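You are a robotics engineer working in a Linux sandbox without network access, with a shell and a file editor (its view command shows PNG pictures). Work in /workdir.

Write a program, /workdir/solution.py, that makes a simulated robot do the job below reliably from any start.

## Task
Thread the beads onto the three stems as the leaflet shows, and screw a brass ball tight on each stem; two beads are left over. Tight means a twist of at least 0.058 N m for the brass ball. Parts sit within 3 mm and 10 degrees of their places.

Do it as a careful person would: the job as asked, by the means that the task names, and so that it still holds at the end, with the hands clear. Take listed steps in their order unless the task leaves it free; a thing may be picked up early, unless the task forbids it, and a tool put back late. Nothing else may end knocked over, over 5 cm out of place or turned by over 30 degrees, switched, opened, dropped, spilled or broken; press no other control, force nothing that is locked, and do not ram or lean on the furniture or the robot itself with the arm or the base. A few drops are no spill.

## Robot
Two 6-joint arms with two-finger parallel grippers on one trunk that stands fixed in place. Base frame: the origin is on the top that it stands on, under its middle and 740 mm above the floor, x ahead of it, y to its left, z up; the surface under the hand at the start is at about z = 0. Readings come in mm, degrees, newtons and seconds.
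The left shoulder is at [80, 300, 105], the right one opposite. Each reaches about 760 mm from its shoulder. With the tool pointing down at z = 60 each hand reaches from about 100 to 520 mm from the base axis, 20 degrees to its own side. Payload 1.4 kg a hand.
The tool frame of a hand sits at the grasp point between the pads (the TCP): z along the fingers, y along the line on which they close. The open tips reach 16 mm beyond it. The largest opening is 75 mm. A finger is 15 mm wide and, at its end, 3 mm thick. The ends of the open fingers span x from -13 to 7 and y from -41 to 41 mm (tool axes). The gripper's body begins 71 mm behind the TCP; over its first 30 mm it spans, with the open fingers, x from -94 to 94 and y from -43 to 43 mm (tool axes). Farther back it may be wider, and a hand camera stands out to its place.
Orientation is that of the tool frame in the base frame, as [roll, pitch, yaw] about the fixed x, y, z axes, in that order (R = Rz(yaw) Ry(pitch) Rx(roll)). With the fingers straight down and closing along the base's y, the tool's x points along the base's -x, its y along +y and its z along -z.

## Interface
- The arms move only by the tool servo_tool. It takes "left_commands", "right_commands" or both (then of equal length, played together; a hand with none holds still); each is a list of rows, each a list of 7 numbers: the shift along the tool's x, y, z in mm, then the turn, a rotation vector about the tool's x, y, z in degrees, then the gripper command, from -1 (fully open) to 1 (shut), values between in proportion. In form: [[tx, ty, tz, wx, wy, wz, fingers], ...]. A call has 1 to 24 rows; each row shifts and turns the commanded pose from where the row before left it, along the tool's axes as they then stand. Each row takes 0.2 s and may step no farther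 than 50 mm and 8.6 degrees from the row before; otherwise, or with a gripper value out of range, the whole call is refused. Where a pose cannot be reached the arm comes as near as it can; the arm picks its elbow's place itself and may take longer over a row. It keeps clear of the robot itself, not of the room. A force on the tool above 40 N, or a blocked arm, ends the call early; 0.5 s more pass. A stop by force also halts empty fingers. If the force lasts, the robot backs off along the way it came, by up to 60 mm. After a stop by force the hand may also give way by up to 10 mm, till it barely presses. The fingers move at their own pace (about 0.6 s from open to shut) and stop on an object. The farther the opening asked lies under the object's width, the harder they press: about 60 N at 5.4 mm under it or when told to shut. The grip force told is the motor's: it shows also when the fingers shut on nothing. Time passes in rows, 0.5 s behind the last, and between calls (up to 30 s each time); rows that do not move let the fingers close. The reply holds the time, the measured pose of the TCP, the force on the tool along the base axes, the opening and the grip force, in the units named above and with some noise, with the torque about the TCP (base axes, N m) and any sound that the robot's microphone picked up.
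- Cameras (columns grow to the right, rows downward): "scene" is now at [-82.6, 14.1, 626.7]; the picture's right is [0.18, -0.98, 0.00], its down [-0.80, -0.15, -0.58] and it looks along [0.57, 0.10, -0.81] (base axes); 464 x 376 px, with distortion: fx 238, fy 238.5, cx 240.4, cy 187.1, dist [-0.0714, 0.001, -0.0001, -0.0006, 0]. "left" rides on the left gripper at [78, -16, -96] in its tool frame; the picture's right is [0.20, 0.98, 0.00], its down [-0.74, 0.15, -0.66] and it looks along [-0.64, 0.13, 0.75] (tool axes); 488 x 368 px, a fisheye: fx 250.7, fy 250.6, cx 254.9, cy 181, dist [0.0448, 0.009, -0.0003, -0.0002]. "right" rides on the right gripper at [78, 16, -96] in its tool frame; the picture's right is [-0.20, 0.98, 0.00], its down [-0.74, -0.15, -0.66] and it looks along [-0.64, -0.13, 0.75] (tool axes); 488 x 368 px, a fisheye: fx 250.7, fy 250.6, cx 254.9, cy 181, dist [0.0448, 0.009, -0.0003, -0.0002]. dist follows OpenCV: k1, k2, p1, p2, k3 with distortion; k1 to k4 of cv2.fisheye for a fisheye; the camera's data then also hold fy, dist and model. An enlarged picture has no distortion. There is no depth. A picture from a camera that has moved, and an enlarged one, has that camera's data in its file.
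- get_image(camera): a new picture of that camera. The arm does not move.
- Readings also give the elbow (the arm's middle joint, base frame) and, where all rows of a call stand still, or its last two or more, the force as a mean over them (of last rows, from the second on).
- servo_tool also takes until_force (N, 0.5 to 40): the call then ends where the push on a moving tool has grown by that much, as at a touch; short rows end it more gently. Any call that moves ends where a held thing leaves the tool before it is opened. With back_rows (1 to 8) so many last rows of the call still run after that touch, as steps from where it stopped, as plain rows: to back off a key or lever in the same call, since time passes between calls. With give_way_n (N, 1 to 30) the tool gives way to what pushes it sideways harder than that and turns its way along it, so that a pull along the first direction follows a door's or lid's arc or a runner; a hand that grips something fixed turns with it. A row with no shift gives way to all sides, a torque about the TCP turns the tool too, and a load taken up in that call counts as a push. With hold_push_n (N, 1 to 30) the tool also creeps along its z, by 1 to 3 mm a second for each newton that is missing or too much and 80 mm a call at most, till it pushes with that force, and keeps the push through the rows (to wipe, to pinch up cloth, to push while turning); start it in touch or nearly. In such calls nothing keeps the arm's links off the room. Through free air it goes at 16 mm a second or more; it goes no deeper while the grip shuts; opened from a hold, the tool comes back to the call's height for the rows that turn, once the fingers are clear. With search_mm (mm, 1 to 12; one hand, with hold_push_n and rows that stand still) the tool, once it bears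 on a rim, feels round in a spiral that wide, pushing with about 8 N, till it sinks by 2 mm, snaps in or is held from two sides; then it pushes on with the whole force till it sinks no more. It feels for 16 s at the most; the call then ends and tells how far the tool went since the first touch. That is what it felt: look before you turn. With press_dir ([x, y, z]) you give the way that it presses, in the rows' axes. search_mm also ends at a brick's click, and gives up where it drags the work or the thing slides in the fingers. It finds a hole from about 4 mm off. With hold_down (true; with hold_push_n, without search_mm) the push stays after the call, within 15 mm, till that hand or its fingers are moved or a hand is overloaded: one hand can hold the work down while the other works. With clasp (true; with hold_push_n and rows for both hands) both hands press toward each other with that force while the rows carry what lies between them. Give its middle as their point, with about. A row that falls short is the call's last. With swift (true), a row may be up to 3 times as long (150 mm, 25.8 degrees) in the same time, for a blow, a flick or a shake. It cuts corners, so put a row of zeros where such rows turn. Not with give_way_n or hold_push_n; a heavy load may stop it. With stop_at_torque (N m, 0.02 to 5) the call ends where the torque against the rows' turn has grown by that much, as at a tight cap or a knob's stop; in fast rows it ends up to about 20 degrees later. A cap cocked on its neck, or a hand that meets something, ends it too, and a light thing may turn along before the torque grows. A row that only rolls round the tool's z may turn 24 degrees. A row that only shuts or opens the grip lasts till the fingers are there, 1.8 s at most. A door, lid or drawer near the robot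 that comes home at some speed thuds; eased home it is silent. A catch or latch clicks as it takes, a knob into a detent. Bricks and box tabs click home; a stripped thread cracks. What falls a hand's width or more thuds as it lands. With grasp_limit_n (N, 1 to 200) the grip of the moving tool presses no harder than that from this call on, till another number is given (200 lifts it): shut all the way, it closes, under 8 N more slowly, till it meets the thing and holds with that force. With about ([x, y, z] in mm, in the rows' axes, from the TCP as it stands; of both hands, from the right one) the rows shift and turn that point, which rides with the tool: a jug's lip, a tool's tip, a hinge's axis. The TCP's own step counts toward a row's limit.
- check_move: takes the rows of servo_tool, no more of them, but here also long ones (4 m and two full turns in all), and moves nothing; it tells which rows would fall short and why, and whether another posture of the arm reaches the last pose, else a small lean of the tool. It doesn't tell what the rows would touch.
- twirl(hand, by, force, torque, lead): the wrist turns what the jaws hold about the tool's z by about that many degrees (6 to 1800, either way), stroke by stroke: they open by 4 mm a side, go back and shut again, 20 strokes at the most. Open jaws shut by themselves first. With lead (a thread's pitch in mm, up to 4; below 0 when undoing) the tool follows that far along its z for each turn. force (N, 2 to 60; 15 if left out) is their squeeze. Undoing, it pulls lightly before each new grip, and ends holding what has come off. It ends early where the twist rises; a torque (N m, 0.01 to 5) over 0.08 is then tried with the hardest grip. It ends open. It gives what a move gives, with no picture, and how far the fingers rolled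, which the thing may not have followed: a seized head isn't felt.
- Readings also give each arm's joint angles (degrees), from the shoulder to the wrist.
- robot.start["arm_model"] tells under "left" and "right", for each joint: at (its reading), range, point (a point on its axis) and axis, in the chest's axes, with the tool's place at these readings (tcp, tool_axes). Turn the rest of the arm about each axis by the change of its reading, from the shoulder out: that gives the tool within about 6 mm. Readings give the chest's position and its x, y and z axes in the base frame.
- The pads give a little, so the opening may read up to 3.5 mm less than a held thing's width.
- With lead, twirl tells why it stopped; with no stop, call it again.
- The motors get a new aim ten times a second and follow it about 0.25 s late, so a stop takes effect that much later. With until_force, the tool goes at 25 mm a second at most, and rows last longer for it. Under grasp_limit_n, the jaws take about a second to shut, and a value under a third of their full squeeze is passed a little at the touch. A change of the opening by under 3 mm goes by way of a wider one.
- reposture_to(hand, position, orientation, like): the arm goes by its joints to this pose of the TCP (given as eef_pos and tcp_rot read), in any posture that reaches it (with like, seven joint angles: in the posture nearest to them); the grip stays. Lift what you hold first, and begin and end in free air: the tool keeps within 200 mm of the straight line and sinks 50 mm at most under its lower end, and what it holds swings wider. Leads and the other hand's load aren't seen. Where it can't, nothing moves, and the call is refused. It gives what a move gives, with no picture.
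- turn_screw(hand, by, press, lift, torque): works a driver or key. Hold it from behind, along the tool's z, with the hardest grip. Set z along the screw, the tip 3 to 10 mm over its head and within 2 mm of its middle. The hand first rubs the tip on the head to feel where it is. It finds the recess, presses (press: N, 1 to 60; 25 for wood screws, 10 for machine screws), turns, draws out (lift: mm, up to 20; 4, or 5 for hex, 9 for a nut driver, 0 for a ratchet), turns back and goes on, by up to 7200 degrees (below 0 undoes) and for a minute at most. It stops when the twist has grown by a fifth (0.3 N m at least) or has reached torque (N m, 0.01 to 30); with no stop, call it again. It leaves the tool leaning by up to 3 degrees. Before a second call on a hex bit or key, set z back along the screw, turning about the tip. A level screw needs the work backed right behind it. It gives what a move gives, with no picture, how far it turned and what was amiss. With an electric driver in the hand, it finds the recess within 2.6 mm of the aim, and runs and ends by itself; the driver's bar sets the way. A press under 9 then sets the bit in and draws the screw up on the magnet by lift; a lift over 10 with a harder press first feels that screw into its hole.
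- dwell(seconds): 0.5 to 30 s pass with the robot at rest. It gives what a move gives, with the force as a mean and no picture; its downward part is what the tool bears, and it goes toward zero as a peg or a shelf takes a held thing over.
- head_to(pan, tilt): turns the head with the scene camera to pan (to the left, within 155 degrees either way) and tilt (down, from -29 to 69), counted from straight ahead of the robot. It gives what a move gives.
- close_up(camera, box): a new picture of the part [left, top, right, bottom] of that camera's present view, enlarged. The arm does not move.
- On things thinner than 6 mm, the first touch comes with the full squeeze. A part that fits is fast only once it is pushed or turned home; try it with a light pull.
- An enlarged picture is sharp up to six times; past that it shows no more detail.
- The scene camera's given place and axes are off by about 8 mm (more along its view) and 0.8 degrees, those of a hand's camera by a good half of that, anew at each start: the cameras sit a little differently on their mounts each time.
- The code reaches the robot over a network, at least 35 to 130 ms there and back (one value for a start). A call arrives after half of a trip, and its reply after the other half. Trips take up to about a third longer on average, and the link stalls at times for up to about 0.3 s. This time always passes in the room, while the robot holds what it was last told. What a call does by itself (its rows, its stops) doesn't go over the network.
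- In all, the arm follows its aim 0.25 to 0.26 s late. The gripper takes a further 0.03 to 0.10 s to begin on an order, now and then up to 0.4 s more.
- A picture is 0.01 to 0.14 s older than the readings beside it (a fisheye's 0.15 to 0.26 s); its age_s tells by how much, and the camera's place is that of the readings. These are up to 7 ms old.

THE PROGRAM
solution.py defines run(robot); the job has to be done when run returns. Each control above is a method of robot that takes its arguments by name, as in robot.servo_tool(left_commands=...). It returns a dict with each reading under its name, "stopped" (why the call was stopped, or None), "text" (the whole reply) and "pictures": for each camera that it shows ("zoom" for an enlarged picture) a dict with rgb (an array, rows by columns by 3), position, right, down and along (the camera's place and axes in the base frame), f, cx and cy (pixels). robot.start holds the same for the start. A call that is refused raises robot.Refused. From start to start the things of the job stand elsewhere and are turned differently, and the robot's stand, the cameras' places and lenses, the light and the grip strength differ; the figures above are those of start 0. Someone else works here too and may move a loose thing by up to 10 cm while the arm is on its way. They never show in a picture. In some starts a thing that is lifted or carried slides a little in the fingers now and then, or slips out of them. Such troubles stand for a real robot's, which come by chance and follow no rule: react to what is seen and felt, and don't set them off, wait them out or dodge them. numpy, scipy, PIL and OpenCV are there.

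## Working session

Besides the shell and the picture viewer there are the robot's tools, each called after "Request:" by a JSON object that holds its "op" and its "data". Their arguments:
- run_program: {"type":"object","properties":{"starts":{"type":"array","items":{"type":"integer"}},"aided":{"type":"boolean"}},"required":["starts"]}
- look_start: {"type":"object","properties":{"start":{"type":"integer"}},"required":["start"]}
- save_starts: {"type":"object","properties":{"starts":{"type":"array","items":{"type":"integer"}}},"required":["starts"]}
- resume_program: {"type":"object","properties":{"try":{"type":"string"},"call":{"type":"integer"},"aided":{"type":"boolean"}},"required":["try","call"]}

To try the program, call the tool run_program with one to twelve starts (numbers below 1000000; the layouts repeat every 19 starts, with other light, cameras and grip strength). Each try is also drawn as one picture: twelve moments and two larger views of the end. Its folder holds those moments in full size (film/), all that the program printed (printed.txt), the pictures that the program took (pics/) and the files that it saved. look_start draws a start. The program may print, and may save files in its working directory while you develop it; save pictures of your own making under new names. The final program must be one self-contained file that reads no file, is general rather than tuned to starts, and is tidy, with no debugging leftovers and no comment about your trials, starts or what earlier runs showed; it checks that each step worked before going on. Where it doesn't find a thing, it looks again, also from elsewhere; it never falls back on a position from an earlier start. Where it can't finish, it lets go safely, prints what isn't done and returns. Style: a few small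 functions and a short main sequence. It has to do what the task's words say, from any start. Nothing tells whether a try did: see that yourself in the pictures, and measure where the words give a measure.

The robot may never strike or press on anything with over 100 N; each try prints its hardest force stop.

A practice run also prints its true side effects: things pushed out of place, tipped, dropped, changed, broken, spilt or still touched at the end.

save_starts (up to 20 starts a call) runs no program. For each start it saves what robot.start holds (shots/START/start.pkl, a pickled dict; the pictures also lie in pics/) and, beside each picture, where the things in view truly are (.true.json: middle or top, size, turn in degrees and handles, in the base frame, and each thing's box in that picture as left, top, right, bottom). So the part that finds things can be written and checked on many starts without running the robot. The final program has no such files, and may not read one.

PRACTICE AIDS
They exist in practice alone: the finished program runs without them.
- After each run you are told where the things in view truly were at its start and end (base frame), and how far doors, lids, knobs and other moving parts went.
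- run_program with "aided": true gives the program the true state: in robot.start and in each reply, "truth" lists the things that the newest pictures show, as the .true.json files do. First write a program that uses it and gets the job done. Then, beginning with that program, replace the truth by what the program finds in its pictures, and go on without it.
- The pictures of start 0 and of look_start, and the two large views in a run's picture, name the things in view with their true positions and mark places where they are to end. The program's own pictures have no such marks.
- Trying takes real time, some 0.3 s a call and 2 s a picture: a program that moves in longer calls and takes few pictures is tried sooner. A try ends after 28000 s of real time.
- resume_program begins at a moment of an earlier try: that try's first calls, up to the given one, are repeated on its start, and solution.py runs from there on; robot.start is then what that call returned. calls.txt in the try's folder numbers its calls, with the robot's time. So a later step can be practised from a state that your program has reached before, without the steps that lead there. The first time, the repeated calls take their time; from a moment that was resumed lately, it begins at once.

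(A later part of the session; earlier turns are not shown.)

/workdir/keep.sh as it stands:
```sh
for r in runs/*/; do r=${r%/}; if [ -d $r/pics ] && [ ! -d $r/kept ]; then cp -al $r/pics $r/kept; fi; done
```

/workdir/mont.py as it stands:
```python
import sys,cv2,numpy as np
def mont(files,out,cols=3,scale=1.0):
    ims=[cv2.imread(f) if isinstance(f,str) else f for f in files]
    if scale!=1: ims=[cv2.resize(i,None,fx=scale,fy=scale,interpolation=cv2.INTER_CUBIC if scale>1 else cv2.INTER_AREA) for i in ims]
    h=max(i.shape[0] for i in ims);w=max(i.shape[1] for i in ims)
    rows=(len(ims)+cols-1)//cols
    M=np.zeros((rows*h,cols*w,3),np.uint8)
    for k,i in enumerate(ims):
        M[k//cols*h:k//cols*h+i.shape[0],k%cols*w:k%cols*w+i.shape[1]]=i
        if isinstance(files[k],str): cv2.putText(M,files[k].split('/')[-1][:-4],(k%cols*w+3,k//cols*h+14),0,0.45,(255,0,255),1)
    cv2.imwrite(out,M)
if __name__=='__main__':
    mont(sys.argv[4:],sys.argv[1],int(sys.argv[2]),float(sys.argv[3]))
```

Request:
{"op": "run_program", "data": {"starts": [311,312,313,314,315,316,317,318,319,320,321,322]}}

```text
start 311: the program ran to its end; ended at 1862 s after 885 calls; force stops 0; side effects: none; picture: runs/035_start311/film.png
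truly, at the start (base frame, mm): orange disc bead middle [236.0, 208.0, 18.0], turned -31.0 degrees; teal round bead middle [234.0, -99.0, 21.0], turned 91.0 degrees; yellow barrel bead middle [430.0, -260.0, 25.0], turned -22.0 degrees; white round bead middle [386.0, -216.0, 21.0], turned 75.0 degrees; red double-cone bead middle [308.0, 140.0, 22.0], turned -90.0 degrees; blue barrel bead middle [308.0, -130.0, 25.0], turned -90.0 degrees; white cube bead middle [335.0, 311.0, 8.0], turned -1.0 degrees; red round bead middle [255.0, 250.0, 21.0], turned -90.0 degrees; teal barrel bead middle [232.0, -165.0, 25.0], turned -50.0 degrees; yellow double-cone bead middle [443.0, 193.0, 22.0], turned -96.0 degrees; teal disc bead middle [268.0, -293.0, 11.0], turned -20.0 degrees; blue cube bead middle [308.0, 195.0, 20.0], turned -90.0 degrees; yellow round bead middle [310.0, -173.0, 21.0], turned 8.0 degrees; white disc bead middle [361.0, -130.0, 18.0], turned -90.0 degrees; orange round bead middle [389.0, 228.0, 21.0], turned 158.0 degrees; brass ball middle [198.0, 89.0, 13.0], turned -178.0 degrees
truly, at the end (base frame, mm): orange disc bead middle [315.0, 61.0, 41.0], turned -60.0 degrees; teal round bead middle [315.0, 61.0, 56.0], turned 125.0 degrees; yellow barrel bead middle [315.0, 61.0, 77.0], turned 6.0 degrees; white round bead middle [315.0, 61.0, 98.0], turned 75.0 degrees; red double-cone bead middle [316.0, 61.0, 116.0], turned -111.0 degrees; white cube bead middle [315.0, 6.0, 69.0], turned -91.0 degrees; red round bead middle [316.0, 5.0, 86.0], turned -124.0 degrees; teal barrel bead middle [315.0, 5.0, 107.0], turned -21.0 degrees; yellow double-cone bead middle [315.0, 6.0, 129.0], turned -126.0 degrees; teal disc bead middle [314.0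, -51.0, 41.0], turned 74.0 degrees; blue cube bead middle [315.0, -51.0, 55.0], turned -92.0 degrees; white disc bead middle [315.0, -52.0, 86.0], turned -112.0 degrees; orange round bead middle [315.0, -51.0, 100.0], turned 126.0 degrees; brass ball middle [315.0, 61.0, 139.0], turned 153.0 degrees; brass ball middle [315.0, -51.0, 122.0], turned 147.0 degrees; brass ball middle [315.0, 5.0, 151.0], turned -120.0 degrees

start 312: the program ran to its end; ended at 1822 s after 869 calls; force stops 0; side effects: none; picture: runs/035_start312/film.png
truly, at the start (base frame, mm): orange disc bead middle [121.0, 60.0, 6.0], turned 10.0 degrees; teal round bead middle [288.0, -179.0, 21.0], turned 99.0 degrees; yellow barrel bead middle [427.0, -282.0, 25.0], turned -29.0 degrees; white round bead middle [426.0, -218.0, 21.0], turned -58.0 degrees; red double-cone bead middle [308.0, 90.0, 22.0], turned -90.0 degrees; blue barrel bead middle [333.0, -175.0, 25.0], turned -111.0 degrees; white cube bead middle [308.0, 200.0, 20.0], turned -90.0 degrees; red round bead middle [279.0, 309.0, 9.0], turned 163.0 degrees; teal barrel bead middle [210.0, -250.0, 13.0], turned -123.0 degrees; yellow double-cone bead middle [361.0, 145.0, 22.0], turned -90.0 degrees; teal disc bead middle [338.0, -285.0, 18.0], turned 83.0 degrees; blue cube bead middle [308.0, 145.0, 20.0], turned -90.0 degrees; yellow round bead middle [308.0, -235.0, 21.0], turned -90.0 degrees; white disc bead middle [412.0, -123.0, 18.0], turned -79.0 degrees; orange round bead middle [385.0, 287.0, 9.0], turned 151.0 degrees; brass ball middle [235.0, -22.0, 25.0], turned 4.0 degrees
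truly, at the end (base frame, mm): orange disc bead middle [315.0, 10.0, 41.0], turned 51.0 degrees; teal round bead middle [314.0, 10.0, 56.0], turned 129.0 degrees; yellow barrel bead middle [314.0, 9.0, 77.0], turned -32.0 degrees; white round bead middle [314.0, 9.0, 98.0], turned -69.0 degrees; red double-cone bead middle [314.0, 10.0, 116.0], turned -102.0 degrees; blue barrel bead middle [313.0, -46.0, 48.0], turned -121.0 degrees; white cube bead middle [314.0, -46.0, 69.0], turned -90.0 degrees; red round bead middle [314.0, -46.0, 86.0], turned 123.0 degrees; teal barrel bead middle [314.0, -46.0, 107.0], turned -94.0 degrees; yellow double-cone bead middle [314.0, -47.0, 129.0], turned -121.0 degrees; teal disc bead middle [313.0, -102.0, 41.0], turned 142.0 degrees; blue cube bead middle [313.0, -103.0, 55.0], turned -92.0 degrees; yellow round bead middle [313.0, -103.0, 72.0], turned -72.0 degrees; white disc bead middle [313.0, -102.0, 86.0], turned -103.0 degrees; orange round bead middle [312.0, -102.0, 100.0], turned 60.0 degrees; brass ball middle [314.0, 10.0, 139.0], turned -32.0 degrees

start 313: the program ran to its end; ended at 1883 s after 939 calls; force stops 0; side effects: none; picture: runs/035_start313/film.png
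truly, at the start (base frame, mm): orange disc bead middle [244.0, 183.0, 18.0], turned 10.0 degrees; teal round bead middle [225.0, -180.0, 21.0], turned -165.0 degrees; yellow barrel bead middle [408.0, -331.0, 25.0], turned -38.0 degrees; white round bead middle [351.0, -250.0, 21.0], turned 0.0 degrees; red double-cone bead middle [332.0, 92.0, 22.0], turned -144.0 degrees; blue barrel bead middle [299.0, -202.0, 25.0], turned 10.0 degrees; white cube bead middle [308.0, 200.0, 20.0], turned -90.0 degrees; red round bead middle [283.0, 236.0, 21.0], turned 166.0 degrees; teal barrel bead middle [255.0, -235.0, 25.0], turned -90.0 degrees; yellow double-cone bead middle [411.0, 139.0, 22.0], turned 57.0 degrees; teal disc bead middle [301.0, -343.0, 11.0], turned 31.0 degrees; blue cube bead middle [308.0, 145.0, 20.0], turned -90.0 degrees; yellow round bead middle [308.0, -235.0, 21.0], turned -90.0 degrees; white disc bead middle [449.0, -173.0, 18.0], turned 114.0 degrees; orange round bead middle [429.0, 221.0, 21.0], turned 52.0 degrees; brass ball middle [242.0, 252.0, 13.0], turned 13.0 degrees
truly, at the end (base frame, mm): orange disc bead middle [315.0, 10.0, 41.0], turned -30.0 degrees; white round bead middle [314.0, 9.0, 98.0], turned -10.0 degrees; red double-cone bead middle [315.0, 9.0, 116.0], turned -141.0 degrees; white cube bead middle [314.0, -47.0, 69.0], turned 179.0 degrees; red round bead middle [314.0, -46.0, 86.0], turned 104.0 degrees; teal barrel bead middle [314.0, -46.0, 107.0], turned -39.0 degrees; yellow double-cone bead middle [314.0, -46.0, 129.0], turned 24.0 degrees; blue cube bead middle [313.0, -103.0, 55.0], turned -95.0 degrees; white disc bead middle [313.0, -103.0, 86.0], turned 101.0 degrees; orange round bead middle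 [313.0, -103.0, 100.0], turned -21.0 degrees; brass ball middle [314.0, -47.0, 151.0], turned 36.0 degrees; brass ball middle [313.0, -103.0, 122.0], turned 84.0 degrees; brass ball middle [315.0, 9.0, 139.0], turned -135.0 degrees; red barrel bead middle [255.0, -290.0, 25.0], turned -90.0 degrees

start 314: the program ran to its end; ended at 2081 s after 1031 calls; force stops 0; side effects: none; picture: runs/035_start314/film.png
truly, at the start (base frame, mm): orange disc bead middle [179.0, 188.0, 18.0], turned -143.0 degrees; teal round bead middle [123.0, -130.0, 9.0], turned -179.0 degrees; yellow barrel bead middle [359.0, -258.0, 25.0], turned -58.0 degrees; white round bead middle [311.0, -235.0, 21.0], turned -90.0 degrees; red double-cone bead middle [258.0, 90.0, 22.0], turned -90.0 degrees; blue barrel bead middle [268.0, -201.0, 25.0], turned 174.0 degrees; white cube bead middle [241.0, 230.0, 20.0], turned 160.0 degrees; red round bead middle [140.0, 234.0, 9.0], turned -58.0 degrees; teal barrel bead middle [205.0, -235.0, 25.0], turned -90.0 degrees; yellow double-cone bead middle [364.0, 177.0, 22.0], turned -95.0 degrees; teal disc bead middle [258.0, -308.0, 18.0], turned -21.0 degrees; blue cube bead middle [258.0, 145.0, 20.0], turned -90.0 degrees; yellow round bead middle [258.0, -235.0, 21.0], turned -90.0 degrees; white disc bead middle [311.0, -180.0, 18.0], turned -90.0 degrees; orange round bead middle [318.0, 298.0, 9.0], turned 25.0 degrees; brass ball middle [384.0, 264.0, 13.0], turned 131.0 degrees
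truly, at the end (base frame, mm): red double-cone bead middle [265.0, 10.0, 116.0], turned -97.0 degrees; white cube bead middle [264.0, -45.0, 69.0], turned -1.0 degrees; yellow double-cone bead middle [264.0, -45.0, 129.0], turned -136.0 degrees; blue cube bead middle [264.0, -101.0, 55.0], turned -92.0 degrees; orange round bead middle [263.0, -102.0, 100.0], turned -90.0 degrees; brass ball middle [264.0, -102.0, 122.0], turned 128.0 degrees; brass ball middle [264.0, -46.0, 151.0], turned -21.0 degrees; brass ball middle [265.0, 10.0, 139.0], turned 107.0 degrees; red barrel bead middle [205.0, -290.0, 25.0], turned -90.0 degrees

start 315: the program ran to its end; ended at 2099 s after 1088 calls; force stops 1, the hardest at 42 N; side effects: none; picture: runs/035_start315/film.png
truly, at the start (base frame, mm): orange disc bead middle [212.0, 96.0, 11.0], turned -68.0 degrees; teal round bead middle [230.0, -221.0, 21.0], turned -180.0 degrees; yellow barrel bead middle [405.0, -400.0, 8.0], turned -176.0 degrees; white round bead middle [439.0, -316.0, 21.0], turned -38.0 degrees; red double-cone bead middle [308.0, 40.0, 22.0], turned -90.0 degrees; blue barrel bead middle [308.0, -230.0, 25.0], turned -90.0 degrees; white cube bead middle [308.0, 150.0, 20.0], turned -90.0 degrees; red round bead middle [275.0, 192.0, 21.0], turned -49.0 degrees; teal barrel bead middle [255.0, -285.0, 25.0], turned -90.0 degrees; yellow double-cone bead middle [432.0, 87.0, 22.0], turned -92.0 degrees; teal disc bead middle [282.0, -398.0, 6.0], turned -75.0 degrees; blue cube bead middle [334.0, 103.0, 20.0], turned -94.0 degrees; yellow round bead middle [340.0, -291.0, 21.0], turned 156.0 degrees; white disc bead middle [420.0, -257.0, 18.0], turned 2.0 degrees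; orange round bead middle [404.0, 141.0, 21.0], turned 60.0 degrees; brass ball middle [208.0, -97.0, 13.0], turned -152.0 degrees
truly, at the end (base frame, mm): red double-cone bead middle [314.0, -40.0, 116.0], turned -83.0 degrees; white cube bead middle [314.0, -96.0, 69.0], turned 179.0 degrees; red round bead middle [315.0, -95.0, 86.0], turned -110.0 degrees; yellow double-cone bead middle [315.0, -95.0, 129.0], turned -112.0 degrees; blue cube bead middle [315.0, -151.0, 55.0], turned -92.0 degrees; white disc bead middle [314.0, -151.0, 86.0], turned 20.0 degrees; orange round bead middle [315.0, -151.0, 100.0], turned 27.0 degrees; brass ball middle [315.0, -151.0, 122.0], turned -172.0 degrees; brass ball middle [315.0, -39.0, 139.0], turned -164.0 degrees; brass ball middle [315.0, -95.0, 151.0], turned -164.0 degrees; red barrel bead middle [255.0, -340.0, 25.0], turned -90.0 degrees
Setback: stopped in row 4 (right hand): the force on the tool passed its limit at 42 N (the readings are from after the stop) (hand on the robot's body); the commanded pose is now the measured one

start 316: the program ran to its end; ended at 1273 s after 800 calls; force stops 0; side effects: none; picture: runs/035_start316/film.png
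truly, at the start (base frame, mm): orange disc bead middle [266.0, 162.0, 18.0], turned -121.0 degrees; teal round bead middle [200.0, -137.0, 10.0], turned 64.0 degrees; yellow barrel bead middle [430.0, -265.0, 25.0], turned -25.0 degrees; white round bead middle [412.0, -231.0, 21.0], turned 177.0 degrees; red double-cone bead middle [291.0, 75.0, 22.0], turned -173.0 degrees; blue barrel bead middle [345.0, -181.0, 25.0], turned 94.0 degrees; white cube bead middle [308.0, 200.0, 20.0], turned -90.0 degrees; red round bead middle [206.0, 233.0, 9.0], turned 48.0 degrees; teal barrel bead middle [255.0, -235.0, 25.0], turned -90.0 degrees; yellow double-cone bead middle [361.0, 145.0, 22.0], turned -90.0 degrees; teal disc bead middle [308.0, -290.0, 18.0], turned -90.0 degrees; blue cube bead middle [308.0, 145.0, 20.0], turned -90.0 degrees; yellow round bead middle [305.0, -218.0, 21.0], turned -91.0 degrees; white disc bead middle [414.0, -108.0, 18.0], turned 175.0 degrees; orange round bead middle [410.0, 287.0, 9.0], turned -34.0 degrees; brass ball middle [390.0, -21.0, 25.0], turned 25.0 degrees
truly, at the end (base frame, mm): orange disc bead middle [315.0, 11.0, 42.0], turned -154.0 degrees; teal round bead middle [316.0, 10.0, 56.0], turned 51.0 degrees; yellow barrel bead middle [315.0, 11.0, 77.0], turned -25.0 degrees; white round bead middle [315.0, 12.0, 98.0], turned 179.0 degrees; red double-cone bead middle [315.0, 12.0, 117.0], turned -144.0 degrees; blue barrel bead middle [315.0, -45.0, 48.0], turned 95.0 degrees; white cube bead middle [315.0, -45.0, 69.0], turned -90.0 degrees; red round bead middle [315.0, -45.0, 86.0], turned 18.0 degrees; teal barrel bead middle [316.0, -45.0, 107.0], turned -40.0 degrees; yellow double-cone bead middle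 [315.0, -45.0, 129.0], turned -126.0 degrees; teal disc bead middle [315.0, -101.0, 42.0], turned -30.0 degrees; blue cube bead middle [315.0, -101.0, 55.0], turned -91.0 degrees; yellow round bead middle [316.0, -101.0, 72.0], turned -31.0 degrees; white disc bead middle [315.0, -101.0, 86.0], turned 125.0 degrees; orange round bead middle [320.0, 342.0, 9.0], turned 62.0 degrees; brass ball middle [390.0, -21.0, 25.0], turned 25.0 degrees
Setback: the hand doesn't get down to the orange round
Setback: the base is not where it was
Setback: the base is not where it was
Setback: the base is not where it was
Setback: the base is not where it was
Setback: the base is not where it was
Not done: the orange round is not on the right stem
Not done: the brass ball is not on the right stem
Not done: the brass ball is not tight on the right stem
Not done: the brass ball is not on the left stem
Not done: the brass ball is not tight on the left stem
Not done: the brass ball is not on the middle stem
Not done: the brass ball is not tight on the middle stem

start 317: the program ran to its end; ended at 1877 s after 964 calls; force stops 0; side effects: none; picture: runs/035_start317/film.png
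truly, at the start (base frame, mm): orange disc bead middle [200.0, 213.0, 6.0], turned 22.0 degrees; teal round bead middle [255.0, -80.0, 21.0], turned -90.0 degrees; yellow barrel bead middle [428.0, -261.0, 13.0], turned -18.0 degrees; white round bead middle [449.0, -162.0, 21.0], turned 50.0 degrees; red double-cone bead middle [308.0, 190.0, 22.0], turned -90.0 degrees; blue barrel bead middle [308.0, -80.0, 25.0], turned -90.0 degrees; white cube bead middle [308.0, 300.0, 20.0], turned -90.0 degrees; red round bead middle [158.0, 267.0, 9.0], turned 168.0 degrees; teal barrel bead middle [225.0, -149.0, 25.0], turned 159.0 degrees; yellow double-cone bead middle [361.0, 245.0, 22.0], turned -90.0 degrees; teal disc bead middle [384.0, -318.0, 6.0], turned -20.0 degrees; blue cube bead middle [308.0, 245.0, 20.0], turned -90.0 degrees; yellow round bead middle [308.0, -135.0, 21.0], turned -90.0 degrees; white disc bead middle [376.0, -71.0, 18.0], turned -62.0 degrees; orange round bead middle [361.0, 300.0, 21.0], turned -90.0 degrees; brass ball middle [257.0, 356.0, 13.0], turned -33.0 degrees
truly, at the end (base frame, mm): red double-cone bead middle [314.0, 111.0, 116.0], turned -105.0 degrees; white cube bead middle [314.0, 55.0, 69.0], turned -91.0 degrees; teal barrel bead middle [315.0, 55.0, 107.0], turned -160.0 degrees; yellow double-cone bead middle [314.0, 56.0, 129.0], turned -132.0 degrees; blue cube bead middle [314.0, 0.0, 55.0], turned -91.0 degrees; white disc bead middle [314.0, -1.0, 86.0], turned -92.0 degrees; orange round bead middle [314.0, -1.0, 100.0], turned -130.0 degrees; brass ball middle [315.0, -1.0, 122.0], turned -163.0 degrees; brass ball middle [314.0, 111.0, 139.0], turned -126.0 degrees; brass ball middle [314.0, 55.0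, 151.0], turned -118.0 degrees; red barrel bead middle [255.0, -190.0, 25.0], turned -90.0 degrees; teal double-cone bead middle [255.0, 190.0, 22.0], turned -90.0 degrees

start 318: the program ran to its end; ended at 2448 s after 1257 calls; force stops 0; side effects: none; picture: runs/035_start318/film.png
truly, at the start (base frame, mm): orange disc bead middle [255.0, 45.0, 18.0], turned -90.0 degrees; teal round bead middle [189.0, -291.0, 10.0], turned 136.0 degrees; yellow barrel bead middle [410.0, -443.0, 13.0], turned -121.0 degrees; white round bead middle [416.0, -344.0, 21.0], turned -3.0 degrees; red double-cone bead middle [308.0, -10.0, 22.0], turned -90.0 degrees; blue barrel bead middle [308.0, -280.0, 25.0], turned -90.0 degrees; white cube bead middle [308.0, 100.0, 20.0], turned -90.0 degrees; red round bead middle [255.0, 100.0, 21.0], turned -90.0 degrees; teal barrel bead middle [194.0, -342.0, 8.0], turned 87.0 degrees; yellow double-cone bead middle [468.0, 48.0, 22.0], turned 130.0 degrees; teal disc bead middle [272.0, -430.0, 18.0], turned -106.0 degrees; blue cube bead middle [308.0, 45.0, 20.0], turned -90.0 degrees; yellow round bead middle [308.0, -335.0, 21.0], turned -90.0 degrees; white disc bead middle [416.0, -256.0, 18.0], turned -166.0 degrees; orange round bead middle [346.0, 218.0, 9.0], turned 25.0 degrees; brass ball middle [393.0, 95.0, 25.0], turned 18.0 degrees
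truly, at the end (base frame, mm): red double-cone bead middle [315.0, -89.0, 116.0], turned -90.0 degrees; white cube bead middle [315.0, -146.0, 69.0], turned 180.0 degrees; red round bead middle [315.0, -145.0, 86.0], turned -112.0 degrees; yellow double-cone bead middle [314.0, -146.0, 129.0], turned 121.0 degrees; blue cube bead middle [315.0, -202.0, 55.0], turned -93.0 degrees; white disc bead middle [314.0, -202.0, 86.0], turned -180.0 degrees; orange round bead middle [314.0, -202.0, 100.0], turned -83.0 degrees; brass ball middle [315.0, -146.0, 151.0], turned -32.0 degrees; brass ball middle [315.0, -90.0, 139.0], turned -32.0 degrees; brass ball middle [314.0, -202.0, 122.0], turned 71.0 degrees; red barrel bead middle [255.0, -390.0, 25.0], turned -90.0 degrees
Setback: the teal barrel won't stand on end
Setback: the teal barrel won't stand on end
Setback: the base is not where it was

start 319: the program ran to its end; ended at 1995 s after 1193 calls; force stops 0; side effects: none; picture: runs/035_start319/film.png
truly, at the start (base frame, mm): orange disc bead middle [133.0, 218.0, 6.0], turned 96.0 degrees; teal round bead middle [175.0, -112.0, 21.0], turned 20.0 degrees; yellow barrel bead middle [368.0, -250.0, 25.0], turned 55.0 degrees; white round bead middle [334.0, -186.0, 21.0], turned 165.0 degrees; red double-cone bead middle [247.0, 149.0, 22.0], turned 138.0 degrees; blue barrel bead middle [301.0, -136.0, 25.0], turned 141.0 degrees; white cube bead middle [277.0, 307.0, 8.0], turned -112.0 degrees; red round bead middle [177.0, 276.0, 21.0], turned -8.0 degrees; teal barrel bead middle [132.0, -167.0, 13.0], turned -20.0 degrees; yellow double-cone bead middle [392.0, 231.0, 22.0], turned -37.0 degrees; teal disc bead middle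 [258.0, -240.0, 18.0], turned -90.0 degrees; blue cube bead middle [258.0, 195.0, 20.0], turned -90.0 degrees; yellow round bead middle [258.0, -185.0, 21.0], turned -90.0 degrees; white disc bead middle [381.0, -71.0, 18.0], turned 86.0 degrees; orange round bead middle [353.0, 321.0, 9.0], turned 142.0 degrees; brass ball middle [144.0, -38.0, 13.0], turned 77.0 degrees
truly, at the end (base frame, mm): orange disc bead middle [264.0, 61.0, 41.0], turned 79.0 degrees; teal round bead middle [263.0, 60.0, 56.0], turned 39.0 degrees; yellow barrel bead middle [264.0, 60.0, 77.0], turned 40.0 degrees; white round bead middle [264.0, 60.0, 98.0], turned 165.0 degrees; red double-cone bead middle [263.0, 60.0, 116.0], turned 122.0 degrees; blue barrel bead middle [263.0, 5.0, 48.0], turned 161.0 degrees; white cube bead middle [264.0, 5.0, 69.0], turned 179.0 degrees; red round bead middle [264.0, 5.0, 86.0], turned -59.0 degrees; teal barrel bead middle [264.0, 4.0, 107.0], turned -21.0 degrees; yellow double-cone bead middle [263.0, 5.0, 129.0], turned -79.0 degrees; teal disc bead middle [263.0, -52.0, 41.0], turned -31.0 degrees; blue cube bead middle [263.0, -51.0, 55.0], turned -91.0 degrees; white disc bead middle [263.0, -52.0, 86.0], turned 68.0 degrees; orange round bead middle [263.0, -52.0, 100.0], turned 99.0 degrees; brass ball middle [264.0, 61.0, 139.0], turned 33.0 degrees; brass ball middle [263.0, -51.0, 122.0], turned 37.0 degrees

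start 320: the program ran to its end; ended at 1820 s after 878 calls; force stops 0; side effects: none; picture: runs/035_start320/film.png
truly, at the start (base frame, mm): orange disc bead middle [180.0, 210.0, 18.0], turned -165.0 degrees; teal round bead middle [191.0, -151.0, 21.0], turned -31.0 degrees; yellow barrel bead middle [371.0, -290.0, 25.0], turned 89.0 degrees; white round bead middle [419.0, -226.0, 21.0], turned -149.0 degrees; red double-cone bead middle [248.0, 97.0, 22.0], turned -75.0 degrees; blue barrel bead middle [258.0, -180.0, 25.0], turned -90.0 degrees; white cube bead middle [227.0, 267.0, 8.0], turned 147.0 degrees; red round bead middle [176.0, 266.0, 9.0], turned 147.0 degrees; teal barrel bead middle [205.0, -235.0, 25.0], turned -90.0 degrees; yellow double-cone bead middle [400.0, 194.0, 22.0], turned 41.0 degrees; teal disc bead middle [268.0, -301.0, 18.0], turned -169.0 degrees; blue cube bead middle [258.0, 145.0, 20.0], turned -90.0 degrees; yellow round bead middle [258.0, -235.0, 21.0], turned -90.0 degrees; white disc bead middle [412.0, -160.0, 18.0], turned -81.0 degrees; orange round bead middle [339.0, 268.0, 9.0], turned 50.0 degrees; brass ball middle [354.0, -149.0, 25.0], turned 21.0 degrees
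truly, at the end (base frame, mm): orange disc bead middle [264.0, 10.0, 41.0], turned 161.0 degrees; teal round bead middle [264.0, 9.0, 56.0], turned -12.0 degrees; yellow barrel bead middle [264.0, 10.0, 77.0], turned 91.0 degrees; white round bead middle [264.0, 10.0, 98.0], turned -148.0 degrees; red double-cone bead middle [264.0, 10.0, 116.0], turned -85.0 degrees; blue barrel bead middle [264.0, -46.0, 48.0], turned -67.0 degrees; white cube bead middle [264.0, -46.0, 69.0], turned 58.0 degrees; red round bead middle [264.0, -46.0, 86.0], turned -145.0 degrees; teal barrel bead middle [264.0, -46.0, 107.0], turned -51.0 degrees; yellow double-cone bead middle [264.0, -46.0, 129.0], turned 1.0 degrees; teal disc bead middle [263.0, -103.0, 41.0], turned -110.0 degrees; blue cube bead middle [263.0, -102.0, 55.0], turned -92.0 degrees; white disc bead middle [264.0, -102.0, 86.0], turned -95.0 degrees; orange round bead middle [263.0, -102.0, 100.0], turned -73.0 degrees; brass ball middle [265.0, 10.0, 139.0], turned -10.0 degrees; brass ball middle [263.0, -102.0, 122.0], turned -71.0 degrees

start 321: the program ran to its end; ended at 1960 s after 963 calls; force stops 0; side effects: none; picture: runs/035_start321/film.png
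truly, at the start (base frame, mm): orange disc bead middle [205.0, 145.0, 18.0], turned -90.0 degrees; teal round bead middle [183.0, -126.0, 21.0], turned -148.0 degrees; yellow barrel bead middle [367.0, -325.0, 25.0], turned 59.0 degrees; white round bead middle [321.0, -255.0, 21.0], turned -72.0 degrees; red double-cone bead middle [265.0, 98.0, 22.0], turned -36.0 degrees; blue barrel bead middle [252.0, -163.0, 25.0], turned 125.0 degrees; white cube bead middle [258.0, 200.0, 20.0], turned -90.0 degrees; red round bead middle [203.0, 274.0, 9.0], turned -138.0 degrees; teal barrel bead middle [185.0, -237.0, 25.0], turned -109.0 degrees; yellow double-cone bead middle [353.0, 181.0, 22.0], turned 60.0 degrees; teal disc bead middle [229.0, -327.0, 18.0], turned -88.0 degrees; blue cube bead middle [258.0, 145.0, 20.0], turned -90.0 degrees; yellow round bead middle [268.0, -217.0, 21.0], turned -47.0 degrees; white disc bead middle [311.0, -180.0, 18.0], turned -90.0 degrees; orange round bead middle [394.0, 231.0, 21.0], turned -45.0 degrees; brass ball middle [417.0, 138.0, 25.0], turned 86.0 degrees
truly, at the end (base frame, mm): orange disc bead middle [265.0, 10.0, 41.0], turned -110.0 degrees; teal round bead middle [265.0, 10.0, 56.0], turned -129.0 degrees; white round bead middle [264.0, 9.0, 98.0], turned -42.0 degrees; red double-cone bead middle [264.0, 9.0, 116.0], turned 35.0 degrees; white cube bead middle [265.0, -47.0, 69.0], turned -170.0 degrees; red round bead middle [264.0, -46.0, 86.0], turned 142.0 degrees; teal barrel bead middle [264.0, -46.0, 107.0], turned -80.0 degrees; yellow double-cone bead middle [264.0, -46.0, 129.0], turned 25.0 degrees; teal disc bead middle [264.0, -103.0, 41.0], turned -28.0 degrees; white disc bead middle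 [264.0, -102.0, 86.0], turned -103.0 degrees; orange round bead middle [264.0, -102.0, 100.0], turned -132.0 degrees; brass ball middle [265.0, 10.0, 139.0], turned 32.0 degrees; brass ball middle [264.0, -102.0, 122.0], turned 109.0 degrees; brass ball middle [264.0, -46.0, 151.0], turned -174.0 degrees; red barrel bead middle [205.0, -290.0, 25.0], turned -90.0 degrees

start 322: the program ran to its end; ended at 1998 s after 982 calls; force stops 0; side effects: none; picture: runs/035_start322/film.png
truly, at the start (base frame, mm): orange disc bead middle [179.0, 219.0, 18.0], turned -167.0 degrees; teal round bead middle [205.0, -130.0, 21.0], turned -90.0 degrees; yellow barrel bead middle [399.0, -268.0, 25.0], turned -117.0 degrees; white round bead middle [429.0, -199.0, 21.0], turned -111.0 degrees; red double-cone bead middle [258.0, 140.0, 22.0], turned -90.0 degrees; blue barrel bead middle [258.0, -130.0, 25.0], turned -90.0 degrees; white cube bead middle [285.0, 279.0, 20.0], turned 38.0 degrees; red round bead middle [140.0, 276.0, 9.0], turned 125.0 degrees; teal barrel bead middle [205.0, -185.0, 25.0], turned -90.0 degrees; yellow double-cone bead middle [311.0, 195.0, 22.0], turned -90.0 degrees; teal disc bead middle [258.0, -240.0, 18.0], turned -90.0 degrees; blue cube bead middle [234.0, 246.0, 20.0], turned 5.0 degrees; yellow round bead middle [258.0, -185.0, 21.0], turned -90.0 degrees; white disc bead middle [350.0, -109.0, 18.0], turned -93.0 degrees; orange round bead middle [345.0, 262.0, 21.0], turned -90.0 degrees; brass ball middle [422.0, -78.0, 25.0], turned -136.0 degrees
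truly, at the end (base frame, mm): orange disc bead middle [264.0, 61.0, 41.0], turned 159.0 degrees; teal round bead middle [264.0, 60.0, 56.0], turned -61.0 degrees; red double-cone bead middle [264.0, 61.0, 116.0], turned -111.0 degrees; white cube bead middle [265.0, 5.0, 69.0], turned 0.0 degrees; red round bead middle [265.0, 4.0, 86.0], turned 121.0 degrees; teal barrel bead middle [265.0, 5.0, 107.0], turned -52.0 degrees; yellow double-cone bead middle [265.0, 5.0, 129.0], turned -145.0 degrees; blue cube bead middle [264.0, -51.0, 55.0], turned 0.0 degrees; white disc bead middle [264.0, -51.0, 86.0], turned -140.0 degrees; orange round bead middle [264.0, -51.0, 100.0], turned -122.0 degrees; brass ball middle [265.0, 61.0, 139.0], turned -134.0 degrees; brass ball middle [265.0, 5.0, 151.0], turned -162.0 degrees; brass ball middle [265.0, -51.0, 122.0], turned -30.0 degrees; red barrel bead middle [205.0, -240.0, 25.0], turned -90.0 degrees; teal double-cone bead middle [205.0, 140.0, 22.0], turned -90.0 degrees
```

```bash
cd /workdir && sh keep.sh; grep -n "get_image" runs/035_start316/calls.txt runs/035_start315/calls.txt runs/035_start318/calls.txt; ls runs/035_start316/kept | grep png | sort -V | tail -110 | tr '\n' ' '
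```

```text
runs/035_start316/calls.txt:6:6 10.7 s get_image
runs/035_start316/calls.txt:534:534 884.9 s get_image
runs/035_start316/calls.txt:574:574 941.1 s get_image
runs/035_start316/calls.txt:626:626 1019.1 s get_image
runs/035_start316/calls.txt:677:677 1095.1 s get_image
runs/035_start316/calls.txt:728:728 1171.3 s get_image
runs/035_start316/calls.txt:781:781 1249.5 s get_image
runs/035_start315/calls.txt:6:6 10.6 s get_image
runs/035_start315/calls.txt:193:193 339.2 s get_image
runs/035_start318/calls.txt:6:6 10.4 s get_image
runs/035_start318/calls.txt:425:425 720.2 s get_image
runs/035_start318/calls.txt:535:535 922.0 s get_image
runs/035_start318/calls.txt:568:568 971.0 s get_image
runs/035_start318/calls.txt:824:824 1350.7 s get_image
527_zoom.png 531_zoom.png 533_zoom.png 534_zoom.png 537_zoom.png 540_zoom.png 548_zoom.png 556_zoom.png 569_zoom.png 582_scene.png 583_zoom.png 584_zoom.png 585_zoom.png 586_zoom.png 587_zoom.png 588_zoom.png 589_zoom.png 590_zoom.png 591_zoom.png 592_zoom.png 596_zoom.png 600_zoom.png 607_zoom.png 613_zoom.png 617_zoom.png 618_zoom.png 619_zoom.png 623_scene.png 624_zoom.png 625_zoom.png 626_zoom.png 627_zoom.png 628_zoom.png 629_zoom.png 630_zoom.png 631_zoom.png 632_zoom.png 633_zoom.png 646_zoom.png 650_zoom.png 657_zoom.png 667_zoom.png 670_zoom.png 671_zoom.png 672_zoom.png 676_scene.png 677_zoom.png 678_zoom.png 679_zoom.png 680_zoom.png 681_zoom.png 682_zoom.png 683_zoom.png 684_zoom.png 685_zoom.png 686_zoom.png 699_zoom.png 703_zoom.png 710_zoom.png 719_zoom.png 722_zoom.png 723_zoom.png 724_zoom.png 728_scene.png 729_zoom.png 730_zoom.png 731_zoom.png 732_zoom.png 733_zoom.png 734_zoom.png 735_zoom.png 736_zoom.png 737_zoom.png 738_zoom.png 751_zoom.png 755_zoom.png 762_zoom.png 771_zoom.png 774_zoom.png 775_zoom.png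 776_zoom.png 780_scene.png 781_zoom.png 782_zoom.png 783_zoom.png 784_zoom.png 785_zoom.png 786_zoom.png 787_zoom.png 788_zoom.png 789_zoom.png 790_zoom.png 804_zoom.png 808_zoom.png 815_zoom.png 825_zoom.png 828_zoom.png 829_zoom.png 830_zoom.png 834_scene.png 835_zoom.png 836_zoom.png 837_zoom.png 838_zoom.png 839_zoom.png 840_zoom.png 841_zoom.png 842_zoom.png 843_zoom.png 844_zoom.png 
```

View /workdir/runs/035_start316/film.png

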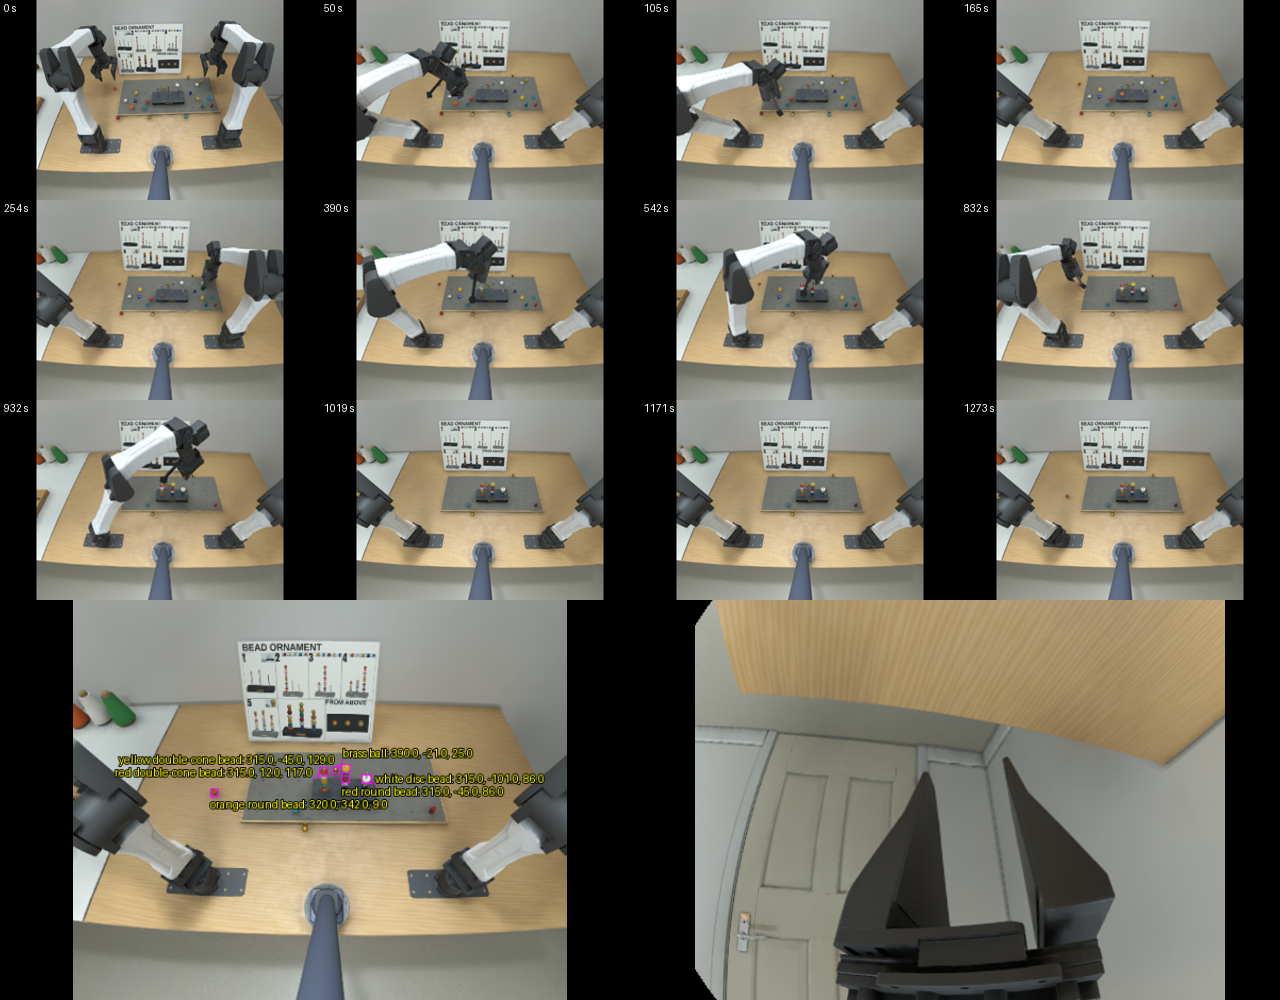

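```bash
cd /workdir/runs/035_start316/kept && python3 ../../../mont.py /workdir/v/a.png 4 1 548_zoom.png 556_zoom.png 569_zoom.png 607_zoom.png 613_zoom.png 617_zoom.png 618_zoom.png 619_zoom.png 670_zoom.png 722_zoom.png 774_zoom.png 828_zoom.png; cat 617_zoom.json; cat ../../../load.py; sed -n 495,580p ../calls.txt | awk '{printf "%s %s %s; ", $1,$2,$4}'
```

```text
{"position": [246.1, -9.1, 242.7], "right": [0.7608, 0.6408, -0.1023], "down": [0.3321, -0.2492, 0.9097], "along": [0.5574, -0.7262, -0.4025], "f": 267.8, "cx": 68.6, "cy": 451.3, "age_s": 0.167}import pickle,glob,cv2,numpy as np,os
def calls(run):
    out=[]
    with open(run+'/calls.pkl','rb') as f:
        while True:
            try: out.append(pickle.load(f))
            except Exception: break
    return out
def pics(run):
    """list of pictures (with rgb, reply, args) in call order"""
    files={}
    C=calls(run);out=[]
    allf=sorted(glob.glob(run+'/kept/*.png'),key=lambda f:int(os.path.basename(f).split('_')[0]))
    later=[f for f in allf if not os.path.basename(f).startswith('000_')]
    k=0;last={}
    for n,name,a,r in C:
        last={**last,**r};r=last
        for c,p in r['pictures'].items():
            p=dict(p)
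            if name=='start': f=f'{run}/kept/000_{c}.png'
            else: f=later[k];k+=1
            p.update(file=f,n=n,cam=a.get('camera',c),reply=r,args=a,kind=c);out.append(p)
    return out
def rgb(p):
    if 'rgb' not in p: p['rgb']=cv2.imread(p['file'])[...,::-1].copy()
    return p
495 821.9 reposture_to; 496 826.5 servo_tool; 497 826.7 check_move; 498 827.6 servo_tool; 499 828.4 reposture_to; 500 832.5 servo_tool; 501 832.6 close_up; 502 834.2 check_move; 503 836.8 servo_tool; 504 838.3 servo_tool; 505 839.7 servo_tool; 506 841.2 servo_tool; 507 843.0 servo_tool; 508 845.9 servo_tool; 509 846.0 close_up; 510 847.0 check_move; 511 847.9 reposture_to; 512 850.8 servo_tool; 513 853.4 servo_tool; 514 854.8 servo_tool; 515 856.3 servo_tool; 516 857.1 servo_tool; 517 860.0 servo_tool; 518 860.7 check_move; 519 862.4 servo_tool; 520 863.3 reposture_to; 521 865.3 servo_tool; 522 865.5 close_up; 523 867.0 check_move; 524 869.7 servo_tool; 525 871.2 servo_tool; 526 872.6 servo_tool; 527 874.1 servo_tool; 528 875.5 servo_tool; 529 877.0 servo_tool; 530 879.4 servo_tool; 531 880.3 reposture_to; 532 881.1 servo_tool; 533 884.8 servo_tool; 534 884.9 get_image; 535 885.0 close_up; 536 885.2 close_up; 537 885.5 close_up; 538 885.6 close_up; 539 885.7 close_up; 540 885.9 close_up; 541 886.0 close_up; 542 886.1 close_up; 543 886.2 close_up; 544 888.1 close_up; 545 892.0 check_move; 546 892.9 reposture_to; 547 897.3 servo_tool; 548 897.5 close_up; 549 897.9 check_move; 550 898.8 reposture_to; 551 901.8 servo_tool; 552 902.0 close_up; 553 903.6 reposture_to; 554 909.0 servo_tool; 555 909.2 check_move; 556 910.1 servo_tool; 557 911.0 reposture_to; 558 914.4 servo_tool; 559 914.5 close_up; 560 916.0 check_move; 561 918.6 servo_tool; 562 920.1 servo_tool; 563 921.9 servo_tool; 564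 924.8 servo_tool; 565 924.9 close_up; 566 926.4 reposture_to; 567 931.8 servo_tool; 568 932.0 close_up; 569 932.2 close_up; 570 932.3 close_up; 571 933.3 reposture_to; 572 938.7 servo_tool; 573 941.0 servo_tool; 574 941.1 get_image; 575 941.3 close_up; 576 941.4 close_up; 577 941.5 close_up; 578 941.7 close_up; 579 941.8 close_up; 580 942.0 close_up; 
```

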